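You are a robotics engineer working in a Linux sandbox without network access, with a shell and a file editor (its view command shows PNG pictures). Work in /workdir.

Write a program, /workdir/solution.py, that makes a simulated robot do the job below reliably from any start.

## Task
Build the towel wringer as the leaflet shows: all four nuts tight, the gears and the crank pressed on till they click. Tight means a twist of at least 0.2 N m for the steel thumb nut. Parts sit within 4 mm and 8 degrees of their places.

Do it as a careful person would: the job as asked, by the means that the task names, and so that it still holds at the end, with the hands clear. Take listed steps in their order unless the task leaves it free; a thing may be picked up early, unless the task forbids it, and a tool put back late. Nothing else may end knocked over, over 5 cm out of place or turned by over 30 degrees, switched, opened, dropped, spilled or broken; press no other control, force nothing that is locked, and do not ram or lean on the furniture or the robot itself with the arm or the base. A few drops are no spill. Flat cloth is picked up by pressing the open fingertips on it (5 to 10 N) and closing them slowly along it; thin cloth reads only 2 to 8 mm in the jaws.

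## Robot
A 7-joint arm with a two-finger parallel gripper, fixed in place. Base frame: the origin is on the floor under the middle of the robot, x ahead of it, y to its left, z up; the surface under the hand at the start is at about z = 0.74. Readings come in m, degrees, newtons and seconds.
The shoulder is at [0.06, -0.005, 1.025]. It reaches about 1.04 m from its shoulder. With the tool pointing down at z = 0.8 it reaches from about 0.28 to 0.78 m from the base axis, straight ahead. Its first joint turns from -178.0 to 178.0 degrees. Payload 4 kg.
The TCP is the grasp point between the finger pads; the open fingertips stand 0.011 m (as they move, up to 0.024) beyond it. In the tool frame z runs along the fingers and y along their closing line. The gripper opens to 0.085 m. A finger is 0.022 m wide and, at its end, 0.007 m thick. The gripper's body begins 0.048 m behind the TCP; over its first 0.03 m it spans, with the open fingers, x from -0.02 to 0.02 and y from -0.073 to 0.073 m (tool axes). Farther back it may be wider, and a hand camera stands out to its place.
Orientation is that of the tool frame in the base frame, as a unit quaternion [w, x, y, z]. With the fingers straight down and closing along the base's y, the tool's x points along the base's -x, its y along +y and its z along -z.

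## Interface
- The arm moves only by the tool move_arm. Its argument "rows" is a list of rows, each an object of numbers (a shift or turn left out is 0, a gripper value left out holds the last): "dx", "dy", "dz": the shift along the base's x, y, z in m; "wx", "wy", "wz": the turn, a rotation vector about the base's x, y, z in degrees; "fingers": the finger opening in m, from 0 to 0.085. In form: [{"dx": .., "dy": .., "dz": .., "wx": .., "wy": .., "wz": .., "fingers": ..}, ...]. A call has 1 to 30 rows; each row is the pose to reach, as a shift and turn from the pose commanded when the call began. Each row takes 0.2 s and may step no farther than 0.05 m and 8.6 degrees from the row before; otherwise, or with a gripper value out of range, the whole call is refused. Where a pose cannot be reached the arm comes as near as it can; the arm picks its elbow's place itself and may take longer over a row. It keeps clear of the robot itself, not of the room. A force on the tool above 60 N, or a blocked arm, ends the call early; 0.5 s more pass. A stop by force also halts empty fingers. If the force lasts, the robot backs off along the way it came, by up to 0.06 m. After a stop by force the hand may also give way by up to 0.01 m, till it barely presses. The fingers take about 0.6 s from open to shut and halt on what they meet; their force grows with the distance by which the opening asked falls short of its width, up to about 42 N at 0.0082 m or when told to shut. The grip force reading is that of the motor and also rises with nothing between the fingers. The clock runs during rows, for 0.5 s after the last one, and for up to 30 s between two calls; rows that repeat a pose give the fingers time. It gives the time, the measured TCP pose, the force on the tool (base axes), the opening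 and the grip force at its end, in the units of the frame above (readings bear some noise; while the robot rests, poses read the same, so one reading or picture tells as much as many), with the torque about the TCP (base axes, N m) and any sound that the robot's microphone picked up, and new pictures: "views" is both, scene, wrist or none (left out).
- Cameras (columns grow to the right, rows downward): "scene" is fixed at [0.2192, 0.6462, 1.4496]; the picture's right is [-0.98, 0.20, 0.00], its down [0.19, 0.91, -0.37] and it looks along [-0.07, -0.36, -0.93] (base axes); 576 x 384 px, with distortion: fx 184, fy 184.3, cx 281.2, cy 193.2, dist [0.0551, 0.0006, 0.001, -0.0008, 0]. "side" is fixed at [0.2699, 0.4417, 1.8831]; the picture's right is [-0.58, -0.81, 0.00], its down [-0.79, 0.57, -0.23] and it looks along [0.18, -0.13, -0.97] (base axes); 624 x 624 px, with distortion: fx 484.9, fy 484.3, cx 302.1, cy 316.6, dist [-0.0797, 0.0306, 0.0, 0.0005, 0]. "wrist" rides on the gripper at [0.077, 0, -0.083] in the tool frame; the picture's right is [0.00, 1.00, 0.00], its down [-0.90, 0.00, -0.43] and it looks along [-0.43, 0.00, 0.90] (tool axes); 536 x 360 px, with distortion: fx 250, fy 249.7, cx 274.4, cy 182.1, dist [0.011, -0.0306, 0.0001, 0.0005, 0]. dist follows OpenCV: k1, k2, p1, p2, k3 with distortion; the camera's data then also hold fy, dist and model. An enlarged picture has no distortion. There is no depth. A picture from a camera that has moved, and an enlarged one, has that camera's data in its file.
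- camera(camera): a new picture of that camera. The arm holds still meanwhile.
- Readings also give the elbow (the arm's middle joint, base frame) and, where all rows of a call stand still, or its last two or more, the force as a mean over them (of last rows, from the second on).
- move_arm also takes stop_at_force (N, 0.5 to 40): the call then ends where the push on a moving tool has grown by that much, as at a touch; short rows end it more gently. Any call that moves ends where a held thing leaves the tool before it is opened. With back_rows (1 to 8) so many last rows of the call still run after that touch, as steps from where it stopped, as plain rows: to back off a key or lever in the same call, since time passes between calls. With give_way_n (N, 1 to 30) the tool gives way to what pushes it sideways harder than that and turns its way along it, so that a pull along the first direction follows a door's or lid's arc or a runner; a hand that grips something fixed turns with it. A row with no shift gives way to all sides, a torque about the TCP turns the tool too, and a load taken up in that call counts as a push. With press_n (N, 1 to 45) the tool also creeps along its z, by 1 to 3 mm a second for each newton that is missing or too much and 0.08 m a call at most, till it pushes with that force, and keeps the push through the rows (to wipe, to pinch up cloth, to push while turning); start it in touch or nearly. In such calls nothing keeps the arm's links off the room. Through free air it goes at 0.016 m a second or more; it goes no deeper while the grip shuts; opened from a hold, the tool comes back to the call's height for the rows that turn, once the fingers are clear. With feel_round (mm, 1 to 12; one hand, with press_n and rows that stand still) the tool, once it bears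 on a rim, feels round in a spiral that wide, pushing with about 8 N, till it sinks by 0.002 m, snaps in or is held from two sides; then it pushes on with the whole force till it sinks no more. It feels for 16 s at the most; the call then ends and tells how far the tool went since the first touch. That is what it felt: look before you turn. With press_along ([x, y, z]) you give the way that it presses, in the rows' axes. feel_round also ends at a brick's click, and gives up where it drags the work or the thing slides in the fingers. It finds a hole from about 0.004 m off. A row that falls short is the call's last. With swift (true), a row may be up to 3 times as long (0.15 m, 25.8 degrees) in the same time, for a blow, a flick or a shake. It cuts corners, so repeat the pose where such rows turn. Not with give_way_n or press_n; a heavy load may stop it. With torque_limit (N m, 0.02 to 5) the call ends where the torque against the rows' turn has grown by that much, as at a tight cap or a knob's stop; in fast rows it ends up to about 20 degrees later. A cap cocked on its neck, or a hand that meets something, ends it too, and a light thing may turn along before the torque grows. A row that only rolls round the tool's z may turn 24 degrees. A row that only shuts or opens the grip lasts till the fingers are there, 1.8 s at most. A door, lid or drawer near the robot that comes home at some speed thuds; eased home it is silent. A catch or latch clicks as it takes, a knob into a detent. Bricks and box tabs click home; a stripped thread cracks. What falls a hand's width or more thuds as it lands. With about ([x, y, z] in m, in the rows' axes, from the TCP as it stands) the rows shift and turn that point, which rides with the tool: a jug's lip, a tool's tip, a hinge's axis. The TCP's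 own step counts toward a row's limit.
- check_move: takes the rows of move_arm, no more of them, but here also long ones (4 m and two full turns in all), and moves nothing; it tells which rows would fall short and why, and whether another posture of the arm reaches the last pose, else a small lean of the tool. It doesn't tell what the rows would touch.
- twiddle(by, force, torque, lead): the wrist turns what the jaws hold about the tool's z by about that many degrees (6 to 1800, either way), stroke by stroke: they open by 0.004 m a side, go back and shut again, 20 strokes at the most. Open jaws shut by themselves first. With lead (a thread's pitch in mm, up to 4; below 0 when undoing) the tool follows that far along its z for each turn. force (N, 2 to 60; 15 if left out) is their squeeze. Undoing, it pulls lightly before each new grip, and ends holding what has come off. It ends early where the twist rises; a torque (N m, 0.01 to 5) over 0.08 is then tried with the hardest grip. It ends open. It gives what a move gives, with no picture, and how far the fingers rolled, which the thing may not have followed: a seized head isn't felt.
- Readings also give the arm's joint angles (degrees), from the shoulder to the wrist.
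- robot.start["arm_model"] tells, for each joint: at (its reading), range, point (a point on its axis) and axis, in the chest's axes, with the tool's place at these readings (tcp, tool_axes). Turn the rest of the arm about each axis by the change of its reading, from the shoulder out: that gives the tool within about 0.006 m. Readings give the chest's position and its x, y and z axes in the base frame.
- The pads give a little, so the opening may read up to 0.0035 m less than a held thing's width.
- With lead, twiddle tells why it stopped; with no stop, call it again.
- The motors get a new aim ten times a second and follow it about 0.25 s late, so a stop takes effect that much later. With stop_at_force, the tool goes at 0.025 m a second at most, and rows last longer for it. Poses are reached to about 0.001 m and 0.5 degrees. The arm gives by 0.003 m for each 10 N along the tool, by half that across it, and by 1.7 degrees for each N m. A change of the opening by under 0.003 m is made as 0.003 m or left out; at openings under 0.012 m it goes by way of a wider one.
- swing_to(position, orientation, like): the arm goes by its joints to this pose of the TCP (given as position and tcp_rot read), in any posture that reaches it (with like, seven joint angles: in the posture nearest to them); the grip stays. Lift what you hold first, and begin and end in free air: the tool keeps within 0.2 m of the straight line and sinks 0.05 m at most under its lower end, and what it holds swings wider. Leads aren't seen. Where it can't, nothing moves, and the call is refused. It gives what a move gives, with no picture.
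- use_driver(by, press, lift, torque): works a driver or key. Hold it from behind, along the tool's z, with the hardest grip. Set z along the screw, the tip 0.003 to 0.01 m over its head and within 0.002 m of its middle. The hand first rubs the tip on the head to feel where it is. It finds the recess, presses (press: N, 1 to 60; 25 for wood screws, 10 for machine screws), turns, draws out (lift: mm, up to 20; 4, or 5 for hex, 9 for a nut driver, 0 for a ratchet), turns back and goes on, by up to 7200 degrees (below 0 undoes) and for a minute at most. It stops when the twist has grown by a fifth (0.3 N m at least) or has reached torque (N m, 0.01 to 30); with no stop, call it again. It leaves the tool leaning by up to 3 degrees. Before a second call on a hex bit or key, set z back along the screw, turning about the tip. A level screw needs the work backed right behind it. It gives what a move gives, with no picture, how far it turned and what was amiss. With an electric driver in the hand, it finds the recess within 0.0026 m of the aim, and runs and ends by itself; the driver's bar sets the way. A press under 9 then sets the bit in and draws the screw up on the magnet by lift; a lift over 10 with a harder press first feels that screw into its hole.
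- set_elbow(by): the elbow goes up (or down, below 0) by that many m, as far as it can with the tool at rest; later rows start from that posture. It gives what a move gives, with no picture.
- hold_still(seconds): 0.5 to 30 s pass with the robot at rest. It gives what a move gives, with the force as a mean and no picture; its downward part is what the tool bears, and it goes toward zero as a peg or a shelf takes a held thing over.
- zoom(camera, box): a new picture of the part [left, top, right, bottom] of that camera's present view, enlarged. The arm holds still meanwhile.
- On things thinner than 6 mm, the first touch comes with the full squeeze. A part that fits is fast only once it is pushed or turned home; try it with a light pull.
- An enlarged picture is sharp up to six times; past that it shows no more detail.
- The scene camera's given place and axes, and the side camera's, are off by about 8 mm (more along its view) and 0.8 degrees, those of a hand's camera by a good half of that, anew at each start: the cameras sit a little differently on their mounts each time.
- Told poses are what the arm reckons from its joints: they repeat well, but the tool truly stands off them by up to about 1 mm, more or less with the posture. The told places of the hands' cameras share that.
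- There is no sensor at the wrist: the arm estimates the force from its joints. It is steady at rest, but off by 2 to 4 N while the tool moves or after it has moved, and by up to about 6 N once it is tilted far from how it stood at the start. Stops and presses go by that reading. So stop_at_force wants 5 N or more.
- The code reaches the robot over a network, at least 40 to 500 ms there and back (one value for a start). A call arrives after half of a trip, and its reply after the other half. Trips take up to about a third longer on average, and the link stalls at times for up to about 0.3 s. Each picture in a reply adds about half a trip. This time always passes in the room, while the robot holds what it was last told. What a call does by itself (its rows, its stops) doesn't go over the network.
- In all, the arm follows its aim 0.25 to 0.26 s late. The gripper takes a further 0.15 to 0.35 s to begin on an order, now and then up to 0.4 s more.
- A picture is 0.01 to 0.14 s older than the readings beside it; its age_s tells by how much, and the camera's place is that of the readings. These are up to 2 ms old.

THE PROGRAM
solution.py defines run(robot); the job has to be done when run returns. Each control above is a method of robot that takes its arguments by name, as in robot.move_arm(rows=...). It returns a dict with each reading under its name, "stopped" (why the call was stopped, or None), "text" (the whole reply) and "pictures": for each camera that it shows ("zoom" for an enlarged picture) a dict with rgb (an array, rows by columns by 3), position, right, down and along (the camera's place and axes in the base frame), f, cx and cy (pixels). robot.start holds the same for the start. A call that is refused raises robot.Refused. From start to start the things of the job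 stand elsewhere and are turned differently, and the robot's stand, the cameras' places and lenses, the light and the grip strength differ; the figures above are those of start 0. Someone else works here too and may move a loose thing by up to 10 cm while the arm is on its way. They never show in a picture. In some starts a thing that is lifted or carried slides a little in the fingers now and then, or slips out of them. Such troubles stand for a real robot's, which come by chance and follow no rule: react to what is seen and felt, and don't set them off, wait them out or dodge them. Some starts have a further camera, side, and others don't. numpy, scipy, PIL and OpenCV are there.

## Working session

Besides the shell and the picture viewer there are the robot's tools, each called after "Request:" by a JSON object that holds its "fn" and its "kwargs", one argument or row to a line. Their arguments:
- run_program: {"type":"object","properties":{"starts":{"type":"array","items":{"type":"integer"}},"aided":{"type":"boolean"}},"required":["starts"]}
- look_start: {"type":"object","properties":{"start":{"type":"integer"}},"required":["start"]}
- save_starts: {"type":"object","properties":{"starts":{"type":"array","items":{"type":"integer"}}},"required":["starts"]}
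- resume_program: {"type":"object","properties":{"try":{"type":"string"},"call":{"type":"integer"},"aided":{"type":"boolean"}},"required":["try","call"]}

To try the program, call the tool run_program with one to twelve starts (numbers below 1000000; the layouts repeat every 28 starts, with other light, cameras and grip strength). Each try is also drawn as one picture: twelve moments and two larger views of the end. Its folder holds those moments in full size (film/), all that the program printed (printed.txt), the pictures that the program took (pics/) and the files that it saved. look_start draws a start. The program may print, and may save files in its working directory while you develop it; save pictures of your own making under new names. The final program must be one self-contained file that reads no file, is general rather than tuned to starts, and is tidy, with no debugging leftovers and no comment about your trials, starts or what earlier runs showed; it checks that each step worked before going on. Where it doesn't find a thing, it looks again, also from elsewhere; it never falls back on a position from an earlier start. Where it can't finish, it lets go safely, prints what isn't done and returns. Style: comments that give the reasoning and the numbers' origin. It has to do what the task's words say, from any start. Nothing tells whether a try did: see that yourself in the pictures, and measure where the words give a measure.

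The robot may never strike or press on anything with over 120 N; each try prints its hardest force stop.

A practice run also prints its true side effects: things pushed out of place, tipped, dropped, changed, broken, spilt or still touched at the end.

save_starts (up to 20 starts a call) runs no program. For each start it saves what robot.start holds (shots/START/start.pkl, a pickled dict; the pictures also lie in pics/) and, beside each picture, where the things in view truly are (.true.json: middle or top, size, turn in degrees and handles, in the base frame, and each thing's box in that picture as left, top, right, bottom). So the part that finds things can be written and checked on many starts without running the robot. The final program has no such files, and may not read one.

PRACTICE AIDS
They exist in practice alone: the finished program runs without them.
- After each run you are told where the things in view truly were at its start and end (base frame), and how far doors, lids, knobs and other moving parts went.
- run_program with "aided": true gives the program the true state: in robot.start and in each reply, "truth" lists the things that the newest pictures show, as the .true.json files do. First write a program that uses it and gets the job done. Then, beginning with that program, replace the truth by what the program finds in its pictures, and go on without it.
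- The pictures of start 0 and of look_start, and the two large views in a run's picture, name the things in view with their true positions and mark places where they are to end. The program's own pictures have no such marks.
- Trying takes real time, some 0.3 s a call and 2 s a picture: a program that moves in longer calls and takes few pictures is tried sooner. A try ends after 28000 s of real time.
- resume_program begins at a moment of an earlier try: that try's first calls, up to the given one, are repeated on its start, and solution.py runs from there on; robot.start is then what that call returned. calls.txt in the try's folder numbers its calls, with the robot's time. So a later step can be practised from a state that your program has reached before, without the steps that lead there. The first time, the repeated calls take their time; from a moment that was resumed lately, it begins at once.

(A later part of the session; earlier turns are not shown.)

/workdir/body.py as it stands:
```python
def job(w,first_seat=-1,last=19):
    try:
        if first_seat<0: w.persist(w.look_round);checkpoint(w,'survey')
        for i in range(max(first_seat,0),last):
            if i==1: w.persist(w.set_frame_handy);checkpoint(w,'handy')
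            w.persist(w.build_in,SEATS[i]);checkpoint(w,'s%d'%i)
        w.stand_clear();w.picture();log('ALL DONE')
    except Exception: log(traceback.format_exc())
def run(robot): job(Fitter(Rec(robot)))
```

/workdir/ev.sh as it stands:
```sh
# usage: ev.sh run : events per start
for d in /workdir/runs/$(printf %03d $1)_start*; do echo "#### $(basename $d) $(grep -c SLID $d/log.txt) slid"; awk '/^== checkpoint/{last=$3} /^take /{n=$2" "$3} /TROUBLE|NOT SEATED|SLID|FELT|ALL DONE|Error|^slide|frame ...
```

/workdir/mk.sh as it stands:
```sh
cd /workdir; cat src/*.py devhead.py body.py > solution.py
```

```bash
        return False

    def insert(self, seat, place):
        """Put the held part into its seat and let go of it."""
        arm, thing, frame = self.arm, self.held, self.scene.frame
        for _ in range(3):
            try:
                place = self.line_up(seat, place)
            except Trouble:
                if self.holding() or self.offset(seat, arm.pose @ self.hold)[1] > 4:
                    raise
                break       # it slipped out right before its seat, and may have fallen in
            out, arm.heard = frame.pose[:3, :3] @ seat.out, ""
            # A part that is not dropped is aimed a little past its place, to be felt bearing.
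            there = self.slide_in(seat, place.drop or seat.thread - 1.5)
            height = self.height(seat)
            if seat.kind in (GEAR, CRANK):
                there = height < 8 and self.press_on(out)
            elif height < seat.entry - 40:
                there = True        # so deep in its guides, it settles best once it is let go
            if there:
                break
            self.check_grip()
            self.feel((seat.entry + 12 - height) * out, 3, 20)
        else:
            raise Trouble("it does not go in")
        self.let_go(place.play)
        thing.built_in = min(likes(seat.kind, seat.pose),
                             key=lambda like: norm(rotvec_of(inv(frame.pose @ like) @ thing.pose)))
        thing.pose, self.filled[seat] = frame.pose @ thing.built_in, thing
        if not seat.thread:
            self.ease(shift(*45 * out) @ arm.aim)

    def unseat(self, seat, pose=None):
        """Count a seat's part as loose again: at a pose, or wherever it is found."""
        thing = self.filled.pop(seat)
        thing.built_in = None
        if pose is None:
            self.find_again(thing)
        else:
            thing.pose = pose
        raise Trouble("it is not in its place")

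    def screw_down(self, seat, nut):
        """Run a nut down its stud in long strokes, then try it with the torque."""
        arm, frame = self.arm, self.scene.frame
        upright = turn(from_shoulder(nut.centre)[0] * Z) @ FINGERS_DOWN
        opening, left = GRASPS[NUT][0].width + 9, seat.thread

        def tool_at(roll):
            # The fingertips end 3.5 mm above the nut's foot, which keeps them off the bridge.
            foot = apply(frame.pose @ seat.pose, left * Z)[2]
            return shift(*nut.pose[:2, 3], foot + 3.5 + fingertip(24)) @ upright @ turn(roll * Z)

        def roll(by, opening, **options):
            angles = *np.linspace(0, by, int(abs(by) / 22.1) + 2), by       # a row may roll by 24
            return arm.follow([arm.aim @ turn(angle * Z) for angle in angles], opening, **options)

        def roll_to(angle):
            self.freely(roll(angle - rotvec_of(inv(upright) @ arm.aim)[2], opening))

        def go_to(angle):
            roll_to(angle)
            self.ease(tool_at(angle))

        def measure():
            # Two looks from opposite sides give its axis and its height.
            nut.pose, views = frame.pose @ seat.pose @ shift(z=left), []
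            for angle in (90, -90):
                roll_to(angle)
                views.append(self.picture(nut.centre, 25))
            nut.pose, support = fit(self.past(views, nut), NUT.shape, nut.pose,
                                    (1.5, 1.5, 3, 0.1, 0.1, 0.1), (4, 3, 2, 1.2, 0.8))
            log("nut at", (inv(frame.pose @ seat.pose) @ nut.pose)[:3, 3], support)
            height, beside = self.offset(seat, nut.pose)
            if support < 0.75 * NUT.sure or beside > 3:
                self.unseat(seat)
            return height

        if norm((tool_at(0) - arm.aim)[:3, 3]) > 15:
            self.open_to(opening)
            self.travel(tool_at(0))
        left = measure()
        for _ in range(4):
            for _ in range(int(max(left + 0.3, 0) / PITCH * 360 / STROKE) + 1):
                left = max(0, left - PITCH * STROKE / 360)
                go_to(-STROKE / 2)
                if roll(STROKE, 0, torque_limit=1.5 * TIGHT) and left < 1.5:
                    break
            go_to(-90)
            tight = arm.call("twiddle", by=360, torque=TIGHT, lead=PITCH)
            go_to(90)
            left = measure()
            if tight and left < 1.5:
                return self.ease(shift(z=30) @ arm.aim)
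        raise Trouble("it does not get tight")

    def vantages(self, thing):
        """Tool poses to look at a part in the frame from; first the near ones that show much."""
        arm, lens = self.arm, self.past([self.lens], thing)[0]

        def merit(pose, joints):
            lens.pose, lens.hand = pose @ CAMERA, hand_bodies(pose, arm.opening)[:1]
            seen = lens.sees(lens.trace(thing.kind.rough, thing.pose)[0])
            return min(seen.mean(), 0.6) - np.abs(joints - arm.joints).max() / 600

        options = [(merit(arm.aim, arm.joints) + 0.1, arm.aim)]
        distance = 235 + thing.kind.shape.radius / 2
        for side, slope, roll in itertools.product(range(0, 360, 30), (40, 60, 80), (0, 60, -60)):
            way = (self.scene.frame.pose @ turn(side * Z) @ turn(-slope * Y))[:3, 0]
            pose = looking(thing.centre + distance * way, thing.centre, roll)
            if posture(pose) is not None:
                options.append((merit(pose, posture(pose)), pose))
        return map(second, sorted(options, key=first, reverse=True))

    def inspect(self, seat, thing):
        """Make sure that a part sits in its place, from up to three sides where it shows well."""
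        frame, kind, home, views = self.scene.frame, thing.kind, thing.pose, []
        for stand in self.vantages(thing):
            sight = thing.centre - apply(stand, CAMERA[:3, 3])
            if any(angle_between(sight, thing.centre - view.eye) < 25 for view in views):
                continue
            if stand is not self.arm.aim:
                if not self.passable([stand], 20):
                    continue
                self.travel(stand)
            pose, support, new = self.close_up(thing, (), (1, 1, 2, 1, 1, 1), (3, 2, 1.2, 0.8, 0.8))
            # The task allows 4 mm and 8 degrees.
            if (support > kind.sure and norm((pose - home)[:3, 3]) < 3.8
                    and norm(rotvec_of(pose @ inv(home))) < 6):
                return
            views += new
            if len(views) == 3:
                break
        # It may have stuck somewhere on its way in; a long part may also hang by one end.
        out, crosswise = frame.pose[:3, :3] @ seat.out, frame.pose[:3, 1]
        guesses = [shift(*up * out) @ turn(side * np.degrees(up / 90) * crosswise, thing.centre)
                   @ home for up in range(0, seat.entry + 4, 3)
                   for side in (0, *SIDES * (kind.shape.radius > 100 and 0 < up < 20))]
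        pose, support = max((fit(views, kind.shape, guess, (2, 2, 3, 4, 4, 4), (4, 3, 2, 1.2))
                             for guess in guesses), key=second)
        log("NOT SEATED", (pose - home)[:3, 3], rotvec_of(pose @ inv(home)), support)
        self.unseat(seat, pose if support > kind.sure else None)

    def build_in(self, seat):
        if seat not in self.filled:
            self.insert(seat, self.fetch(seat))
        (self.screw_down if seat.thread else self.inspect)(seat, self.filled[seat])

    def recover(self):
        """After a trouble: have the fingers empty, and know where the part is that they held."""
        thing = self.held
        if thing:
            self.arm.grip(0)
            if self.holding():
                return self.put_down()
            self.let_go(8)
            self.find_again(thing)

    def persist(self, step, *arguments):
        """Do a step, starting it afresh after a trouble."""
        for left in range(5, -1, -1):
            try:
                self.recover()
                return step(*arguments)
            except Trouble as trouble:
                log("TROUBLE", trouble)
                if not left:
                    raise

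    def look_round(self):
        if not self.scene.frame:
            self.find_frame()
        self.survey()
        self.scene.fence()
        log("missing", [kind.name for kind in self.missing()])

    def stand_clear(self):
        self.travel(self.overview(from_shoulder(self.arm.pose[:3, 3])[0], 450))


def run(robot):
    fitter = Fitter(robot)
    steps = [(f"fitting the {seat.kind.name}", fitter.build_in, seat) for seat in SEATS]
    # The pan goes in before the frame is slid, since it lies where the frame may have to go.
    steps[:1] = [("finding the kit", fitter.look_round), steps[0],
                 ("setting the frame within reach", fitter.set_frame_handy)]
    try:
        while steps:
            fitter.persist(*steps[0][1:])
            steps.pop(0)
        print("The wringer is built.")
    except Trouble as trouble:
        print(f"Gave up on {steps[0][0]}: {trouble}.")
        print("Not done: " + ", ".join(step[0] for step in steps) + ".")
    try:
        fitter.persist(fitter.stand_clear)
    except Trouble as trouble:
        print(f"The hand could not be brought clear: {trouble}.")
EOF
cat > t.py <<'EOF'
from ed import sub
sub('a_',"first = itemgetter(0)","first, second = itemgetter(0), itemgetter(1)")
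sub('e_','''    def bodies(self''','''    def loose(self, kind):
        return [thing for thing in self.of(kind) if thing.built_in is None]

    def bodies(self''')
EOF
python t.py; awk 'length>100 && $1 !~ /^log\(/ {print FILENAME":"FNR": "$0}' src/*.py; grep -n " $" src/*.py; sh dry.sh 3 12
```

```text
#### start 3 calls 607 pics 173 cpu 48 stopovers 4 vias 0 True
  after s0 slide [-72.62  96.35   0.  ] [  0.   0. -20.] []
#### start 12 calls 656 pics 185 cpu 89 stopovers 3 vias 0 True
  after s0 slide [ 32.26 -91.66   0.  ] [ 0.  0. 40.] ['spring', 'pressure saddle', 'thumb nut', 'thumb nut']
```

```bash
cd /workdir && cat > fin.sh <<'EOF'
cd /workdir; cat src/*.py | grep -vE '^ +log\(' > solution.py; python -c "compile(open('solution.py').read(),'s','exec')"; wc -l solution.py; awk 'length>100' solution.py; grep -nE '[^.]\blog\(' solution.py
EOF
sh fin.sh; sh mk.sh
```

```text
2348 solution.py
191:# Each material's log(red / green) and log(blue / green), less those of the grey table, and the
```

Request:
{"fn": "run_program", "kwargs": {
  "starts": [112,113,114,115,116,117,118,119,120,121,122,131],
  "aided": true
}}

```text
start 112: the program ran to its end; ended at 1823 s after 842 calls; force stops 0; side effects: none; picture: runs/044_start112/film.png
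truly, at the start (base frame, m): wringer frame middle [0.519, 0.271, 0.841], turned -86.0 degrees; drip pan middle [0.367, 0.27, 0.751], turned -93.0 degrees; bearing block middle [0.701, 0.202, 0.753], turned -109.0 degrees; pressure saddle middle [0.469, -0.231, 0.752], turned -8.0 degrees; coil spring middle [0.813, 0.032, 0.753], turned -100.0 degrees; bearing block middle [0.567, -0.269, 0.753], turned 157.0 degrees; pressure saddle middle [0.545, -0.018, 0.752], turned -16.0 degrees; coil spring middle [0.44, -0.183, 0.753], turned 49.0 degrees; lower roller middle [0.4, 0.602, 0.768], turned 166.0 degrees; upper roller middle [0.48, 0.591, 0.768], turned 166.0 degrees; feed board middle [0.581, 0.591, 0.762], turned -93.0 degrees; feed board middle [0.657, 0.587, 0.762], turned -93.0 degrees; bridge middle [0.665, -0.05, 0.762], turned -90.0 degrees; steel thumb nut middle [0.46, -0.055, 0.747], turned 31.0 degrees; steel thumb nut middle [0.724, 0.028, 0.747], turned 6.0 degrees; steel thumb nut middle [0.411, 0.021, 0.747], turned 117.0 degrees
truly, at the end (base frame, m): wringer frame middle [0.519, 0.271, 0.841], turned -86.0 degrees; drip pan middle [0.52, 0.271, 0.763], turned 94.0 degrees; bearing block middle [0.512, 0.371, 0.818], turned -86.0 degrees; pressure saddle middle [0.513, 0.371, 0.89], turned 94.0 degrees; coil spring middle [0.513, 0.371, 0.905], turned -53.0 degrees; bearing block middle [0.526, 0.171, 0.818], turned -86.0 degrees; pressure saddle middle [0.526, 0.171, 0.89], turned -86.0 degrees; coil spring middle [0.526, 0.171, 0.905], turned 123.0 degrees; lower roller middle [0.52, 0.257, 0.823], turned -176.0 degrees; upper roller middle [0.52, 0.266, 0.866], turned -176.0 degrees; feed board middle [0.585, 0.276, 0.839], turned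 -86.0 degrees; feed board middle [0.453, 0.266, 0.839], turned -86.0 degrees; bridge middle [0.52, 0.271, 0.924], turned 94.0 degrees; steel thumb nut middle [0.54, 0.372, 0.935], turned 63.0 degrees; steel thumb nut middle [0.554, 0.173, 0.935], turned -22.0 degrees; steel thumb nut middle [0.484, 0.369, 0.935], turned 117.0 degrees

start 113: the program ran to its end; ended at 2018 s after 816 calls; force stops 0; side effects: none; picture: runs/044_start113/film.png
truly, at the start (base frame, m): wringer frame middle [0.653, 0.197, 0.841], turned -100.0 degrees; drip pan middle [0.443, 0.13, 0.751], turned 92.0 degrees; bearing block middle [0.447, -0.086, 0.753], turned 38.0 degrees; pressure saddle middle [0.544, -0.209, 0.752], turned -74.0 degrees; coil spring middle [0.505, 0.118, 0.753], turned 175.0 degrees; bearing block middle [0.525, -0.164, 0.753], turned -99.0 degrees; pressure saddle middle [0.718, -0.266, 0.752], turned -69.0 degrees; coil spring middle [0.36, -0.095, 0.753], turned 146.0 degrees; lower roller middle [0.436, 0.471, 0.768], turned -177.0 degrees; upper roller middle [0.516, 0.483, 0.768], turned -178.0 degrees; feed board middle [0.656, 0.473, 0.762], turned -72.0 degrees; feed board middle [0.728, 0.497, 0.762], turned -72.0 degrees; bridge middle [0.675, -0.105, 0.762], turned -86.0 degrees; steel thumb nut middle [0.496, -0.019, 0.747], turned -152.0 degrees; steel thumb nut middle [0.558, -0.016, 0.747], turned -68.0 degrees; steel thumb nut middle [0.509, -0.086, 0.747], turned -120.0 degrees
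truly, at the end (base frame, m): wringer frame middle [0.621, 0.209, 0.841], turned -83.0 degrees; drip pan middle [0.621, 0.21, 0.763], turned 97.0 degrees; bearing block middle [0.633, 0.111, 0.818], turned 97.0 degrees; pressure saddle middle [0.632, 0.111, 0.89], turned -83.0 degrees; coil spring middle [0.609, 0.31, 0.905], turned 109.0 degrees; bearing block middle [0.609, 0.309, 0.818], turned -83.0 degrees; pressure saddle middle [0.608, 0.309, 0.89], turned -83.0 degrees; coil spring middle [0.632, 0.111, 0.905], turned 162.0 degrees; lower roller middle [0.623, 0.196, 0.823], turned -173.0 degrees; upper roller middle [0.62, 0.205, 0.866], turned 7.0 degrees; feed board middle [0.687, 0.218, 0.839], turned -83.0 degrees; feed board middle [0.555, 0.202, 0.839], turned -83.0 degrees; bridge middle [0.621, 0.209, 0.924], turned 97.0 degrees; steel thumb nut middle [0.581, 0.305, 0.935], turned -131.0 degrees; steel thumb nut middle [0.605, 0.107, 0.935], turned -94.0 degrees; steel thumb nut middle [0.636, 0.312, 0.935], turned -119.0 degrees

start 114: the program ran to its end; ended at 1991 s after 856 calls; force stops 0; side effects: none; picture: runs/044_start114/film.png
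truly, at the start (base frame, m): wringer frame middle [0.301, 0.555, 0.841], turned -45.0 degrees; drip pan middle [0.199, 0.414, 0.751], turned 160.0 degrees; bearing block middle [0.717, 0.194, 0.753], turned -61.0 degrees; pressure saddle middle [0.558, 0.214, 0.752], turned -8.0 degrees; coil spring middle [0.5, 0.386, 0.753], turned -23.0 degrees; bearing block middle [0.399, 0.415, 0.753], turned -123.0 degrees; pressure saddle middle [0.78, 0.331, 0.752], turned 167.0 degrees; coil spring middle [0.307, 0.256, 0.753], turned -116.0 degrees; lower roller middle [-0.004, 0.651, 0.768], turned -146.0 degrees; upper roller middle [0.058, 0.702, 0.768], turned -147.0 degrees; feed board middle [0.138, 0.823, 0.762], turned -63.0 degrees; feed board middle [0.206, 0.857, 0.762], turned -63.0 degrees; bridge middle [0.6, 0.456, 0.762], turned -53.0 degrees; steel thumb nut middle [0.426, 0.631, 0.747], turned 48.0 degrees; steel thumb nut middle [0.469, 0.428, 0.747], turned -69.0 degrees; steel thumb nut middle [0.6, 0.275, 0.747], turned -35.0 degrees
truly, at the end (base frame, m): wringer frame middle [0.291, 0.551, 0.841], turned -40.0 degrees; drip pan middle [0.29, 0.551, 0.763], turned 140.0 degrees; bearing block middle [0.367, 0.486, 0.818], turned -40.0 degrees; pressure saddle middle [0.367, 0.487, 0.89], turned -40.0 degrees; coil spring middle [0.367, 0.486, 0.905], turned 27.0 degrees; bearing block middle [0.214, 0.616, 0.818], turned -40.0 degrees; pressure saddle middle [0.215, 0.616, 0.89], turned 140.0 degrees; coil spring middle [0.214, 0.616, 0.905], turned 63.0 degrees; lower roller middle [0.301, 0.542, 0.823], turned -130.0 degrees; upper roller middle [0.295, 0.549, 0.866], turned -130.0 degrees; feed board middle [0.334, 0.602, 0.839], turned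 -40.0 degrees; feed board middle [0.248, 0.502, 0.839], turned -40.0 degrees; bridge middle [0.292, 0.551, 0.924], turned -40.0 degrees; steel thumb nut middle [0.197, 0.594, 0.935], turned -77.0 degrees; steel thumb nut middle [0.349, 0.465, 0.935], turned -44.0 degrees; steel thumb nut middle [0.386, 0.508, 0.935], turned 9.0 degrees

start 115: the program ran to its end; ended at 2257 s after 925 calls; force stops 0; side effects: none; picture: runs/044_start115/film.png
truly, at the start (base frame, m): wringer frame middle [0.662, -0.239, 0.841], turned 148.0 degrees; drip pan middle [0.444, -0.145, 0.751], turned 63.0 degrees; bearing block middle [0.657, -0.472, 0.753], turned 62.0 degrees; pressure saddle middle [0.478, -0.356, 0.752], turned 35.0 degrees; coil spring middle [0.268, -0.53, 0.753], turned 114.0 degrees; bearing block middle [0.417, -0.392, 0.753], turned 55.0 degrees; pressure saddle middle [0.356, -0.268, 0.752], turned -144.0 degrees; coil spring middle [0.614, -0.435, 0.753], turned 0.0 degrees; lower roller middle [0.698, 0.117, 0.768], turned 135.0 degrees; upper roller middle [0.761, 0.067, 0.768], turned 135.0 degrees; feed board middle [0.89, -0.04, 0.762], turned -111.0 degrees; feed board middle [0.961, -0.066, 0.762], turned -111.0 degrees; bridge middle [0.47, -0.535, 0.762], turned -116.0 degrees; steel thumb nut middle [0.305, -0.468, 0.747], turned 179.0 degrees; steel thumb nut middle [0.455, -0.264, 0.747], turned 103.0 degrees; steel thumb nut middle [0.318, -0.689, 0.747], turned 121.0 degrees
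truly, at the end (base frame, m): wringer frame middle [0.585, -0.147, 0.841], turned 127.0 degrees; drip pan middle [0.587, -0.147, 0.763], turned -53.0 degrees; bearing block middle [0.647, -0.226, 0.818], turned 127.0 degrees; pressure saddle middle [0.525, -0.068, 0.89], turned 127.0 degrees; coil spring middle [0.525, -0.068, 0.905], turned 138.0 degrees; bearing block middle [0.525, -0.068, 0.818], turned 127.0 degrees; pressure saddle middle [0.646, -0.227, 0.89], turned -53.0 degrees; coil spring middle [0.647, -0.226, 0.905], turned 95.0 degrees; lower roller middle [0.578, -0.136, 0.823], turned 37.0 degrees; upper roller middle [0.582, -0.144, 0.866], turned 37.0 degrees; feed board middle [0.534, -0.187, 0.839], turned -52.0 degrees; feed board middle [0.638, -0.108, 0.839], turned 128.0 degrees; bridge middle [0.585, -0.146, 0.924], turned -53.0 degrees; steel thumb nut middle [0.502, -0.085, 0.935], turned -129.0 degrees; steel thumb nut middle [0.547, -0.05, 0.935], turned 95.0 degrees; steel thumb nut middle [0.669, -0.209, 0.935], turned 133.0 degrees

start 116: the program ran to its end; ended at 2150 s after 935 calls; force stops 0; side effects: none; picture: runs/044_start116/film.png
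truly, at the start (base frame, m): wringer frame middle [0.655, -0.26, 0.841], turned 28.0 degrees; drip pan middle [0.502, -0.145, 0.751], turned 58.0 degrees; bearing block middle [0.399, -0.387, 0.753], turned -122.0 degrees; pressure saddle middle [0.296, -0.331, 0.752], turned -129.0 degrees; coil spring middle [0.239, -0.497, 0.753], turned 84.0 degrees; bearing block middle [0.206, -0.435, 0.753], turned -148.0 degrees; pressure saddle middle [0.31, -0.661, 0.752], turned -14.0 degrees; coil spring middle [0.404, -0.309, 0.753], turned 96.0 degrees; lower roller middle [0.685, 0.089, 0.768], turned 136.0 degrees; upper roller middle [0.749, 0.04, 0.768], turned 136.0 degrees; feed board middle [0.884, -0.023, 0.762], turned -141.0 degrees; feed board middle [0.932, -0.082, 0.762], turned -141.0 degrees; bridge middle [0.437, -0.554, 0.762], turned -135.0 degrees; steel thumb nut middle [0.344, -0.368, 0.747], turned -139.0 degrees; steel thumb nut middle [0.524, -0.578, 0.747], turned -101.0 degrees; steel thumb nut middle [0.44, -0.26, 0.747], turned -172.0 degrees
truly, at the end (base frame, m): wringer frame middle [0.565, -0.267, 0.841], turned 19.0 degrees; drip pan middle [0.566, -0.267, 0.763], turned 19.0 degrees; bearing block middle [0.471, -0.3, 0.818], turned -161.0 degrees; pressure saddle middle [0.472, -0.3, 0.89], turned -161.0 degrees; coil spring middle [0.472, -0.301, 0.905], turned 82.0 degrees; bearing block middle [0.66, -0.234, 0.818], turned -161.0 degrees; pressure saddle middle [0.66, -0.234, 0.89], turned 19.0 degrees; coil spring middle [0.66, -0.234, 0.905], turned -35.0 degrees; lower roller middle [0.553, -0.271, 0.823], turned 109.0 degrees; upper roller middle [0.562, -0.269, 0.866], turned 109.0 degrees; feed board middle [0.588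, -0.329, 0.839], turned -161.0 degrees; feed board middle [0.544, -0.205, 0.839], turned -161.0 degrees; bridge middle [0.565, -0.267, 0.924], turned -161.0 degrees; steel thumb nut middle [0.48, -0.327, 0.935], turned -128.0 degrees; steel thumb nut middle [0.669, -0.261, 0.935], turned -110.0 degrees; steel thumb nut middle [0.462, -0.274, 0.935], turned 177.0 degrees

start 117: the program ran to its end; ended at 1968 s after 838 calls; force stops 0; side effects: wr saddle0 on the floor; picture: runs/044_start117/film.png
truly, at the start (base frame, m): wringer frame middle [0.397, 0.479, 0.841], turned -75.0 degrees; drip pan middle [0.247, 0.3, 0.751], turned -57.0 degrees; bearing block middle [0.546, 0.233, 0.753], turned -80.0 degrees; pressure saddle middle [0.396, 0.158, 0.752], turned -152.0 degrees; coil spring middle [0.746, 0.093, 0.753], turned -20.0 degrees; bearing block middle [0.749, 0.158, 0.753], turned 163.0 degrees; pressure saddle middle [0.469, 0.167, 0.752], turned -3.0 degrees; coil spring middle [0.572, 0.197, 0.753], turned -41.0 degrees; lower roller middle [0.034, 0.523, 0.768], turned -136.0 degrees; upper roller middle [0.085, 0.585, 0.768], turned -136.0 degrees; feed board middle [0.19, 0.719, 0.762], turned -57.0 degrees; feed board middle [0.254, 0.76, 0.762], turned -57.0 degrees; bridge middle [0.643, 0.313, 0.762], turned -42.0 degrees; steel thumb nut middle [0.439, 0.22, 0.747], turned -121.0 degrees; steel thumb nut middle [0.6, 0.407, 0.747], turned 174.0 degrees; steel thumb nut middle [0.486, 0.293, 0.747], turned -150.0 degrees
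truly, at the end (base frame, m): wringer frame middle [0.375, 0.478, 0.841], turned -65.0 degrees; drip pan middle [0.375, 0.477, 0.763], turned 115.0 degrees; bearing block middle [0.332, 0.569, 0.818], turned -65.0 degrees; pressure saddle middle [0.189, 0.208, 0.012], turned -57.0 degrees; coil spring middle [0.746, 0.093, 0.753], turned -20.0 degrees; bearing block middle [0.418, 0.387, 0.818], turned 115.0 degrees; pressure saddle middle [0.418, 0.387, 0.89], turned -65.0 degrees; coil spring middle [0.572, 0.197, 0.753], turned -41.0 degrees; lower roller middle [0.381, 0.465, 0.823], turned -155.0 degrees; upper roller middle [0.377, 0.474, 0.866], turned -155.0 degrees; feed board middle [0.316, 0.45, 0.839], turned -65.0 degrees; feed board middle [0.435, 0.507, 0.839], turned -64.0 degrees; bridge middle [0.643, 0.313, 0.762], turned -42.0 degrees; steel thumb nut middle [0.439, 0.22, 0.747], turned -121.0 degrees; steel thumb nut middle [0.6, 0.407, 0.747], turned 174.0 degrees; steel thumb nut middle [0.486, 0.293, 0.747], turned -150.0 degrees

start 118: the program ran to its end; ended at 2912 s after 1198 calls; force stops 0; side effects: wr gear0 is still touched; picture: runs/044_start118/film.png
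truly, at the start (base frame, m): wringer frame middle [0.375, 0.548, 0.841], turned -136.0 degrees; drip pan middle [0.239, 0.365, 0.751], turned -52.0 degrees; bearing block middle [0.747, 0.169, 0.753], turned -115.0 degrees; pressure saddle middle [0.611, 0.236, 0.752], turned -115.0 degrees; coil spring middle [0.422, 0.293, 0.753], turned 151.0 degrees; bearing block middle [0.495, 0.148, 0.753], turned 150.0 degrees; pressure saddle middle [0.484, 0.353, 0.752], turned -94.0 degrees; coil spring middle [0.384, 0.213, 0.753], turned -148.0 degrees; lower roller middle [0.035, 0.628, 0.768], turned -117.0 degrees; upper roller middle [0.065, 0.703, 0.768], turned -118.0 degrees; feed board middle [0.236, 0.742, 0.762], turned -26.0 degrees; feed board middle [0.269, 0.81, 0.762], turned -26.0 degrees; bridge middle [0.625, 0.369, 0.762], turned -44.0 degrees; steel thumb nut middle [0.569, 0.293, 0.747], turned 146.0 degrees; steel thumb nut middle [0.665, 0.599, 0.747], turned 69.0 degrees; steel thumb nut middle [0.391, 0.339, 0.747], turned 5.0 degrees
truly, at the end (base frame, m): wringer frame middle [0.342, 0.376, 0.841], turned -85.0 degrees; drip pan middle [0.343, 0.377, 0.763], turned -85.0 degrees; bearing block middle [0.333, 0.476, 0.818], turned -85.0 degrees; pressure saddle middle [0.349, 0.277, 0.89], turned -85.0 degrees; coil spring middle [0.349, 0.277, 0.905], turned -159.0 degrees; bearing block middle [0.35, 0.277, 0.818], turned 95.0 degrees; pressure saddle middle [0.333, 0.476, 0.89], turned -85.0 degrees; coil spring middle [0.333, 0.475, 0.905], turned -103.0 degrees; lower roller middle [0.343, 0.363, 0.823], turned -175.0 degrees; upper roller middle [0.342, 0.371, 0.866], turned -175.0 degrees; feed board middle [0.408, 0.381,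 0.839], turned -85.0 degrees; feed board middle [0.276, 0.372, 0.839], turned 95.0 degrees; bridge middle [0.342, 0.376, 0.924], turned 95.0 degrees; steel thumb nut middle [0.378, 0.279, 0.935], turned 123.0 degrees; steel thumb nut middle [0.306, 0.473, 0.935], turned 132.0 degrees; steel thumb nut middle [0.361, 0.478, 0.935], turned 18.0 degrees

start 119: the program ran to its end; ended at 2010 s after 808 calls; force stops 0; side effects: none; picture: runs/044_start119/film.png
truly, at the start (base frame, m): wringer frame middle [0.618, 0.182, 0.841], turned 138.0 degrees; drip pan middle [0.389, 0.216, 0.751], turned -88.0 degrees; bearing block middle [0.339, -0.212, 0.753], turned 21.0 degrees; pressure saddle middle [0.562, -0.083, 0.752], turned -85.0 degrees; coil spring middle [0.472, -0.124, 0.753], turned 109.0 degrees; bearing block middle [0.734, -0.025, 0.753], turned 6.0 degrees; pressure saddle middle [0.629, -0.003, 0.752], turned 111.0 degrees; coil spring middle [0.381, -0.275, 0.753], turned -33.0 degrees; lower roller middle [0.431, 0.487, 0.768], turned -179.0 degrees; upper roller middle [0.511, 0.496, 0.768], turned -180.0 degrees; feed board middle [0.632, 0.482, 0.762], turned -79.0 degrees; feed board middle [0.707, 0.497, 0.762], turned -79.0 degrees; bridge middle [0.665, -0.15, 0.762], turned -90.0 degrees; steel thumb nut middle [0.396, -0.363, 0.747], turned -149.0 degrees; steel thumb nut middle [0.536, -0.037, 0.747], turned 35.0 degrees; steel thumb nut middle [0.36, -0.16, 0.747], turned 78.0 degrees
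truly, at the end (base frame, m): wringer frame middle [0.602, 0.187, 0.841], turned 143.0 degrees; drip pan middle [0.602, 0.186, 0.763], turned -37.0 degrees; bearing block middle [0.522, 0.246, 0.818], turned 143.0 degrees; pressure saddle middle [0.522, 0.246, 0.89], turned -37.0 degrees; coil spring middle [0.523, 0.247, 0.905], turned 173.0 degrees; bearing block middle [0.682, 0.126, 0.818], turned 143.0 degrees; pressure saddle middle [0.682, 0.126, 0.89], turned 143.0 degrees; coil spring middle [0.682, 0.126, 0.905], turned 50.0 degrees; lower roller middle [0.591, 0.195, 0.823], turned 53.0 degrees; upper roller middle [0.598, 0.189, 0.866], turned 53.0 degrees; feed board middle [0.562, 0.134, 0.839], turned 143.0 degrees; feed board middle [0.642, 0.239, 0.839], turned 143.0 degrees; bridge middle [0.602, 0.187, 0.924], turned -37.0 degrees; steel thumb nut middle [0.505, 0.224, 0.935], turned -87.0 degrees; steel thumb nut middle [0.539, 0.269, 0.935], turned 38.0 degrees; steel thumb nut middle [0.698, 0.149, 0.935], turned 68.0 degrees

start 120: the program ran to its end; ended at 2616 s after 1071 calls; force stops 0; side effects: none; picture: runs/044_start120/film.png
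truly, at the start (base frame, m): wringer frame middle [0.583, 0.232, 0.841], turned -90.0 degrees; drip pan middle [0.32, 0.301, 0.751], turned 83.0 degrees; bearing block middle [0.505, -0.008, 0.753], turned -30.0 degrees; pressure saddle middle [0.461, 0.108, 0.752], turned -125.0 degrees; coil spring middle [0.499, -0.08, 0.753], turned -110.0 degrees; bearing block middle [0.63, -0.244, 0.753], turned -103.0 degrees; pressure saddle middle [0.387, -0.059, 0.752], turned 144.0 degrees; coil spring middle [0.312, 0.132, 0.753], turned -93.0 degrees; lower roller middle [0.379, 0.546, 0.768], turned -178.0 degrees; upper roller middle [0.459, 0.557, 0.768], turned -179.0 degrees; feed board middle [0.574, 0.578, 0.762], turned -66.0 degrees; feed board middle [0.644, 0.609, 0.762], turned -66.0 degrees; bridge middle [0.642, -0.051, 0.762], turned -102.0 degrees; steel thumb nut middle [0.453, 0.309, 0.747], turned -158.0 degrees; steel thumb nut middle [0.33, -0.124, 0.747], turned 50.0 degrees; steel thumb nut middle [0.428, -0.219, 0.747], turned -161.0 degrees
truly, at the end (base frame, m): wringer frame middle [0.591, 0.228, 0.841], turned -86.0 degrees; drip pan middle [0.59, 0.229, 0.763], turned -86.0 degrees; bearing block middle [0.583, 0.328, 0.818], turned -86.0 degrees; pressure saddle middle [0.583, 0.328, 0.89], turned -86.0 degrees; coil spring middle [0.598, 0.129, 0.905], turned -55.0 degrees; pressure saddle middle [0.598, 0.129, 0.89], turned 95.0 degrees; coil spring middle [0.583, 0.328, 0.905], turned 52.0 degrees; lower roller middle [0.591, 0.215, 0.823], turned -176.0 degrees; upper roller middle [0.592, 0.223, 0.866], turned -176.0 degrees; feed board middle [0.657, 0.234, 0.839], turned -86.0 degrees; feed board middle [0.525, 0.224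, 0.839], turned -86.0 degrees; bridge middle [0.59, 0.228, 0.924], turned -86.0 degrees; steel thumb nut middle [0.555, 0.326, 0.935], turned 166.0 degrees; steel thumb nut middle [0.611, 0.33, 0.935], turned 77.0 degrees; steel thumb nut middle [0.57, 0.126, 0.935], turned -162.0 degrees; steel thumb nut middle [0.626, 0.13, 0.935], turned 71.0 degrees

start 121: the program ran to its end; ended at 1861 s after 786 calls; force stops 0; side effects: none; picture: runs/044_start121/film.png
truly, at the start (base frame, m): wringer frame middle [0.395, 0.488, 0.841], turned 132.0 degrees; drip pan middle [0.214, 0.385, 0.751], turned -75.0 degrees; bearing block middle [0.514, 0.199, 0.753], turned 159.0 degrees; pressure saddle middle [0.634, 0.029, 0.752], turned -144.0 degrees; coil spring middle [0.792, 0.147, 0.753], turned -63.0 degrees; bearing block middle [0.401, 0.102, 0.753], turned 20.0 degrees; pressure saddle middle [0.46, 0.232, 0.752], turned 123.0 degrees; coil spring middle [0.556, -0.029, 0.753], turned -127.0 degrees; lower roller middle [0.02, 0.581, 0.768], turned -142.0 degrees; upper roller middle [0.078, 0.636, 0.768], turned -143.0 degrees; feed board middle [0.159, 0.696, 0.762], turned -51.0 degrees; feed board middle [0.218, 0.744, 0.762], turned -51.0 degrees; bridge middle [0.682, 0.334, 0.762], turned -48.0 degrees; steel thumb nut middle [0.47, 0.061, 0.747], turned -67.0 degrees; steel thumb nut middle [0.368, 0.327, 0.747], turned -98.0 degrees; steel thumb nut middle [0.541, 0.256, 0.747], turned 27.0 degrees
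truly, at the end (base frame, m): wringer frame middle [0.395, 0.488, 0.841], turned 132.0 degrees; drip pan middle [0.396, 0.489, 0.763], turned 132.0 degrees; bearing block middle [0.462, 0.415, 0.818], turned 132.0 degrees; pressure saddle middle [0.328, 0.563, 0.89], turned -48.0 degrees; coil spring middle [0.327, 0.563, 0.905], turned -14.0 degrees; bearing block middle [0.327, 0.563, 0.818], turned -48.0 degrees; pressure saddle middle [0.462, 0.415, 0.89], turned 132.0 degrees; coil spring middle [0.462, 0.415, 0.905], turned -55.0 degrees; lower roller middle [0.404, 0.478, 0.823], turned -138.0 degrees; upper roller middle [0.398, 0.486, 0.866], turned -138.0 degrees; feed board middle [0.346, 0.444, 0.839], turned -48.0 degrees; feed board middle [0.444, 0.534, 0.839], turned -48.0 degrees; bridge middle [0.395, 0.489, 0.924], turned 132.0 degrees; steel thumb nut middle [0.349, 0.581, 0.935], turned -48.0 degrees; steel thumb nut middle [0.307, 0.544, 0.935], turned 50.0 degrees; steel thumb nut middle [0.441, 0.395, 0.935], turned 51.0 degrees

start 122: the program ran to its end; ended at 2070 s after 888 calls; force stops 0; side effects: none; picture: runs/044_start122/film.png
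truly, at the start (base frame, m): wringer frame middle [0.585, 0.282, 0.841], turned -1.0 degrees; drip pan middle [0.367, 0.224, 0.751], turned -86.0 degrees; bearing block middle [0.579, -0.209, 0.753], turned -162.0 degrees; pressure saddle middle [0.756, 0.148, 0.752], turned -27.0 degrees; coil spring middle [0.355, 0.102, 0.753], turned -67.0 degrees; bearing block middle [0.344, -0.064, 0.753], turned -180.0 degrees; pressure saddle middle [0.366, -0.001, 0.752], turned -79.0 degrees; coil spring middle [0.691, 0.116, 0.753], turned 84.0 degrees; lower roller middle [0.393, 0.505, 0.768], turned 179.0 degrees; upper roller middle [0.473, 0.512, 0.768], turned 178.0 degrees; feed board middle [0.693, 0.515, 0.762], turned -82.0 degrees; feed board middle [0.768, 0.525, 0.762], turned -82.0 degrees; bridge middle [0.667, -0.058, 0.762], turned -84.0 degrees; steel thumb nut middle [0.675, -0.223, 0.747], turned -7.0 degrees; steel thumb nut middle [0.483, 0.085, 0.747], turned -39.0 degrees; steel thumb nut middle [0.408, -0.322, 0.747], turned -161.0 degrees
truly, at the end (base frame, m): wringer frame middle [0.566, 0.19, 0.841], turned 55.0 degrees; drip pan middle [0.567, 0.191, 0.763], turned 55.0 degrees; bearing block middle [0.509, 0.109, 0.818], turned -125.0 degrees; pressure saddle middle [0.509, 0.109, 0.89], turned 55.0 degrees; coil spring middle [0.623, 0.272, 0.905], turned 21.0 degrees; bearing block middle [0.623, 0.273, 0.818], turned -125.0 degrees; pressure saddle middle [0.624, 0.272, 0.89], turned 55.0 degrees; coil spring middle [0.508, 0.109, 0.905], turned 118.0 degrees; lower roller middle [0.558, 0.179, 0.823], turned 145.0 degrees; upper roller middle [0.564, 0.186, 0.866], turned 145.0 degrees; feed board middle [0.621, 0.152, 0.839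], turned -125.0 degrees; feed board middle [0.511, 0.228, 0.839], turned 55.0 degrees; bridge middle [0.565, 0.19, 0.924], turned 55.0 degrees; steel thumb nut middle [0.531, 0.092, 0.935], turned 14.0 degrees; steel thumb nut middle [0.6, 0.288, 0.935], turned -75.0 degrees; steel thumb nut middle [0.485, 0.124, 0.935], turned -142.0 degrees

start 131: the program ran to its end; ended at 1851 s after 811 calls; force stops 0; side effects: none; picture: runs/044_start131/film.png
truly, at the start (base frame, m): wringer frame middle [0.492, 0.137, 0.841], turned 86.0 degrees; drip pan middle [0.352, 0.166, 0.751], turned -93.0 degrees; bearing block middle [0.645, 0.161, 0.753], turned -8.0 degrees; pressure saddle middle [0.299, -0.258, 0.752], turned 178.0 degrees; coil spring middle [0.371, -0.049, 0.753], turned 105.0 degrees; bearing block middle [0.382, -0.2, 0.753], turned -47.0 degrees; pressure saddle middle [0.519, -0.04, 0.752], turned -89.0 degrees; coil spring middle [0.395, -0.251, 0.753], turned 92.0 degrees; lower roller middle [0.386, 0.452, 0.768], turned -176.0 degrees; upper roller middle [0.465, 0.466, 0.768], turned -177.0 degrees; feed board middle [0.54, 0.479, 0.762], turned -91.0 degrees; feed board middle [0.616, 0.478, 0.762], turned -91.0 degrees; bridge middle [0.644, -0.157, 0.762], turned -71.0 degrees; steel thumb nut middle [0.407, -0.119, 0.747], turned 66.0 degrees; steel thumb nut middle [0.629, 0.074, 0.747], turned -51.0 degrees; steel thumb nut middle [0.46, -0.113, 0.747], turned 136.0 degrees
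truly, at the end (base frame, m): wringer frame middle [0.492, 0.137, 0.841], turned 86.0 degrees; drip pan middle [0.492, 0.137, 0.763], turned 86.0 degrees; bearing block middle [0.485, 0.037, 0.818], turned -94.0 degrees; pressure saddle middle [0.486, 0.038, 0.89], turned -94.0 degrees; coil spring middle [0.498, 0.237, 0.905], turned 100.0 degrees; bearing block middle [0.498, 0.237, 0.818], turned -94.0 degrees; pressure saddle middle [0.499, 0.237, 0.89], turned 86.0 degrees; coil spring middle [0.486, 0.038, 0.905], turned 109.0 degrees; lower roller middle [0.491, 0.124, 0.823], turned 176.0 degrees; upper roller middle [0.493, 0.133, 0.866], turned 176.0 degrees; feed board middle [0.427, 0.141, 0.839], turned -94.0 degrees; feed board middle [0.558, 0.133, 0.839], turned -94.0 degrees; bridge middle [0.493, 0.138, 0.924], turned 86.0 degrees; steel thumb nut middle [0.527, 0.235, 0.935], turned 66.0 degrees; steel thumb nut middle [0.471, 0.239, 0.935], turned -62.0 degrees; steel thumb nut middle [0.457, 0.039, 0.935], turned 107.0 degrees
```

```bash
cd /workdir; sh ev.sh 44 | grep -v "REFUSED" | cut -c1-150
```

```text
#### 044_start112 2 slid
  234 >survey (drip pan) SLID
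  693 >s9 (spring 0.4) #410 swing_to LEFT THE TOOL THUD
  694 >s9 (spring 0.4) TROUBLE a LEFT THE TOOL
  791 >s10 (bridge 1.3) frame again [-0.14 0.68 -0. ] [ 0. -0. -0.11] 0.5330434883143471
  926 >s12 (thumb nut) SLID
  1186 >s15 (gear 1.7) FELT to -0.5
  1236 >s16 (gear 2.4) FELT to -1.1
  1326 >s18 (crank 1.7) ALL DONE
#### 044_start113 0 slid
  178 >survey (drip pan) FELT to -1.4
  185 >s0 (drip pan) slide [-33.91 1.23 0. ] [ 0. 0. 15.] []
  209 >s0 (drip pan) frame again [-0.99 0.91 0. ] [-0. -0. 0.51] 0.6421460243485734
  690 >s9 (spring 1.3) FELT to -0.1
  1278 >s18 (crank 1.8) ALL DONE
#### 044_start114 0 slid
  183 >s0 (drip pan) slide [-7.73 -8.3 0. ] [0. 0. 5.] []
  206 >s0 (drip pan) frame again [-1.4 -1.56 0. ] [-0. -0. -0.09] 0.5898804692456574
  237 >handy (bearing block) TROUBLE it was no longer where it had been seen
  1068 >s14 (thumb nut) FELT to 5.4
  1158 >s15 (gear 2.0) FELT to -1.1
  1332 >s18 (crank 1.5) ALL DONE
#### 044_start115 2 slid
  156 >survey (drip pan) SLID
  165 >survey (drip pan) SLID
  179 >survey (drip pan) FELT to 1.9
  197 >survey (drip pan) FELT to 0.2
  206 >s0 (drip pan) slide [-72.27 96.61 0. ] [ 0. 0. -20.] []
  232 >s0 (drip pan) frame again [ 6.1 -6.64 0. ] [ 0. 0. -0.14] 0.5657140475035928
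  685 >s8 (spring 0.1) #409 move_arm LEFT THE TOOL THUD
  686 >s8 (spring 0.1) TROUBLE a LEFT THE TOOL
  1215 >s15 (gear 2.2) #779 move_arm LEFT THE TOOL
  1216 >s15 (gear 2.2) TROUBLE a LEFT THE TOOL
  1317 >s16 (gear 2.3) FELT to 0.2
  1451 >s18 (crank 2.1) ALL DONE
#### 044_start116 1 slid
  171 >survey (drip pan) SLID
  193 >survey (drip pan) FELT to -1.7
  200 >s0 (drip pan) slide [-101.2 -16.68 0. ] [ 0. 0. -10.] ['thumb nut']
  232 >s0 (thumb nut) slide [-101.2 -16.68 0. ] [ 0. 0. -10.] []
  257 >s0 (thumb nut) frame again [ 8.58 2.25 -0. ] [-0. 0. -0.59] 0.5304121292991046
  267 >s0 (thumb nut) slide [-19.02 -6.17 0. ] [0. 0. 0.] []
  288 >s0 (thumb nut) frame again [-1.11 -0.15 0. ] [-0. 0. 0.1] 0.5423101821973717
  489 >s3 (feed board) FELT to 0.5
  1398 >s17 (crank 2.0) TROUBLE it does not sit in the fingers as it should
  1461 >s18 (crank 2.0) ALL DONE
#### 044_start117 0 slid
  181 > () missing ['thumb nut']
  223 >survey (drip pan) FELT to -0.8
  232 >s0 (drip pan) slide [-21.35 -7.59 0. ] [ 0. 0. 10.] []
  255 >s0 (drip pan) frame again [-0.27 -0.88 0. ] [ 0. -0. -0.11] 0.5635046329880489
  619 >s7 (pressure saddle) #369 swing_to LEFT THE TOOL THUD
  620 >s7 (pressure saddle) TROUBLE a LEFT THE TOOL
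  621 >s7 (pressure saddle)  #370 move_arm {'rows': 1} t 767.4 [ 419.4 214.6 1030.5] F [0.5, 0.9, -1.1] w 0.0 27.9 q [30, 16, -1, 90, 0, 74, -80] {'
  937 >s7 (pressure saddle) TROUBLE it is nowhere to be seen
  1068 >s7 (pressure saddle) TROUBLE it is nowhere to be seen
  1174 >s7 (pressure saddle) TROUBLE it is nowhere to be seen
  1322 >s7 (pressure saddle) TROUBLE it is nowhere to be seen
  1449 >s7 (pressure saddle) TROUBLE it is nowhere to be seen
#### 044_start118 0 slid
  177 >s0 (drip pan) slide [ -28.02 -164.23 0. ] [ 0. 0. 50.] ['spring', 'thumb nut', 'thumb nut']
  206 >s0 (spring 0.1) slide [ -28.02 -164.23 0. ] [ 0. 0. 50.] ['thumb nut', 'thumb nut']
  232 >s0 (thumb nut) slide [ -28.02 -164.23 0. ] [ 0. 0. 50.] ['thumb nut']
  258 >s0 (thumb nut) slide [ -28.02 -164.23 0. ] [ 0. 0. 50.] []
  276 >s0 (thumb nut) #167 move_arm LEFT THE TOOL
  283 >s0 (thumb nut) frame again [18.84 19.04 0. ] [-0. -0. -1.35] 0.5641679905248176
  294 >s0 (thumb nut) slide [ 87.37 -54.62 0. ] [ 0. 0. 50.] []
  316 >s0 (thumb nut) frame again [ 0.86 -0.29 0. ] [-0. -0. 0.36] 0.5787761408964489
  516 >s3 (feed board) FELT to -0.2
  893 >s11 (thumb nut) FELT to 5.2
  1250 >s15 (gear 2.1) #813 swing_to LEFT THE TOOL THUD
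  1251 >s15 (gear 2.1) TROUBLE a LEFT THE TOOL
  1306 >s15 (gear 2.1) FELT to 3.4
  1311 >s15 (gear 2.1) FELT to -1.2
  1341 >s16 (gear 2.2) #866 move_arm LEFT THE TOOL THUD
  1342 >s16 (gear 2.2) TROUBLE a LEFT THE TOOL
  1451 >s16 (gear 2.2) TROUBLE it does not go in
  1556 >s16 (gear 2.2) TROUBLE it does not go in
  1661 >s16 (gear 2.2) TROUBLE it does not go in
  1760 >s16 (gear 2.3) FELT to -7.9
  1769 >s16 (gear 2.3) TROUBLE it does not go in
  1874 >s16 (gear 2.4) TROUBLE it does not go in
#### 044_start119 0 slid
  205 >s0 (drip pan) slide [-22.09 4.57 0. ] [0. 0. 5.] []
  225 >s0 (drip pan) frame again [ 0.71 -0.85 0. ] [0. 0. 0.2] 0.6259118279050002
  938 >s13 (thumb nut) TROUBLE it was no longer where it had been seen
  1274 >s18 (crank 2.5) ALL DONE
#### 044_start120 4 slid
  859 >s12 (thumb nut) SLID
  930 >s13 (thumb nut) #565 move_arm LEFT THE TOOL
  932 >s13 (thumb nut) TROUBLE a LEFT THE TOOL
  1135 >s14 (thumb nut) TROUBLE it was no longer where it had been seen
  1318 >s16 (gear 2.3) #821 swing_to LEFT THE TOOL THUD
  1319 >s16 (gear 2.3) TROUBLE a LEFT THE TOOL
  1383 >s16 (gear 2.5) SLID
  1398 >s16 (gear 2.5) FELT to 2.9
  1409 >s16 (gear 2.5) TROUBLE it does not sit in the fingers as it should
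  1485 >s16 (gear 2.4) SLID
  1501 >s16 (gear 2.4) FELT to 4.6
  1512 >s16 (gear 2.4) TROUBLE it does not sit in the fingers as it should
  1571 >s16 (gear 2.4) SLID
  1587 >s16 (gear 2.4) FELT to 5.3
  1612 >s16 (gear 2.4) FELT to 2.9
  1620 >s16 (gear 2.4) TROUBLE it does not go in
  1722 >s16 (gear 2.4) TROUBLE it does not go in
  1725 >s16 (gear 2.4) #1071 move_arm LEFT THE TOOL
  1726 >s16 (gear 2.4) TROUBLE a LEFT THE TOOL
  1745 >s16 (gear 2.4) <run_path>.Trouble: a LEFT THE TOOL
#### 044_start121 0 slid
  210 >survey (drip pan) FELT to 0.4
  294 >s1 (bearing block) TROUBLE it was no longer where it had been seen
  1113 >s15 (gear 2.0) FELT to -1.5
  1249 >s18 (crank 1.6) ALL DONE
#### 044_start122 2 slid
  174 >survey (drip pan) SLID
  188 >survey (drip pan) FELT to -0.1
  197 >s0 (drip pan) slide [ -8.16 -81.84 0. ] [ 0. 0. 55.] ['thumb nut']
  217 >s0 (thumb nut) TROUBLE it was no longer where it had been seen
  218 >s0 (thumb nut) slide [ -8.16 -81.84 0. ] [ 0. 0. 55.] ['thumb nut']
  244 >s0 (thumb nut) slide [ -8.16 -81.84 0. ] [ 0. 0. 55.] []
  272 >s0 (thumb nut) frame again [-2.37 -1.81 0. ] [-0. 0. 0.16] 0.576204796930716
  509 >s4 (feed board) #306 move_arm LEFT THE TOOL
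  511 >s4 (feed board) TROUBLE a LEFT THE TOOL
  681 >s7 (pressure saddle) #409 move_arm LEFT THE TOOL
  683 >s7 (pressure saddle) TROUBLE a LEFT THE TOOL
  857 >s10 (bridge 1.3) SLID
  1242 >s15 (gear 2.3) FELT to 2.2
  1247 >s15 (gear 2.3) FELT to -0.9
  1297 >s16 (gear 2.5) FELT to 0.2
  1394 >s18 (crank 4.0) ALL DONE
#### 044_start131 0 slid
  1108 >s15 (gear 1.9) FELT to -0.0
  1287 >s18 (crank 3.6) ALL DONE
```

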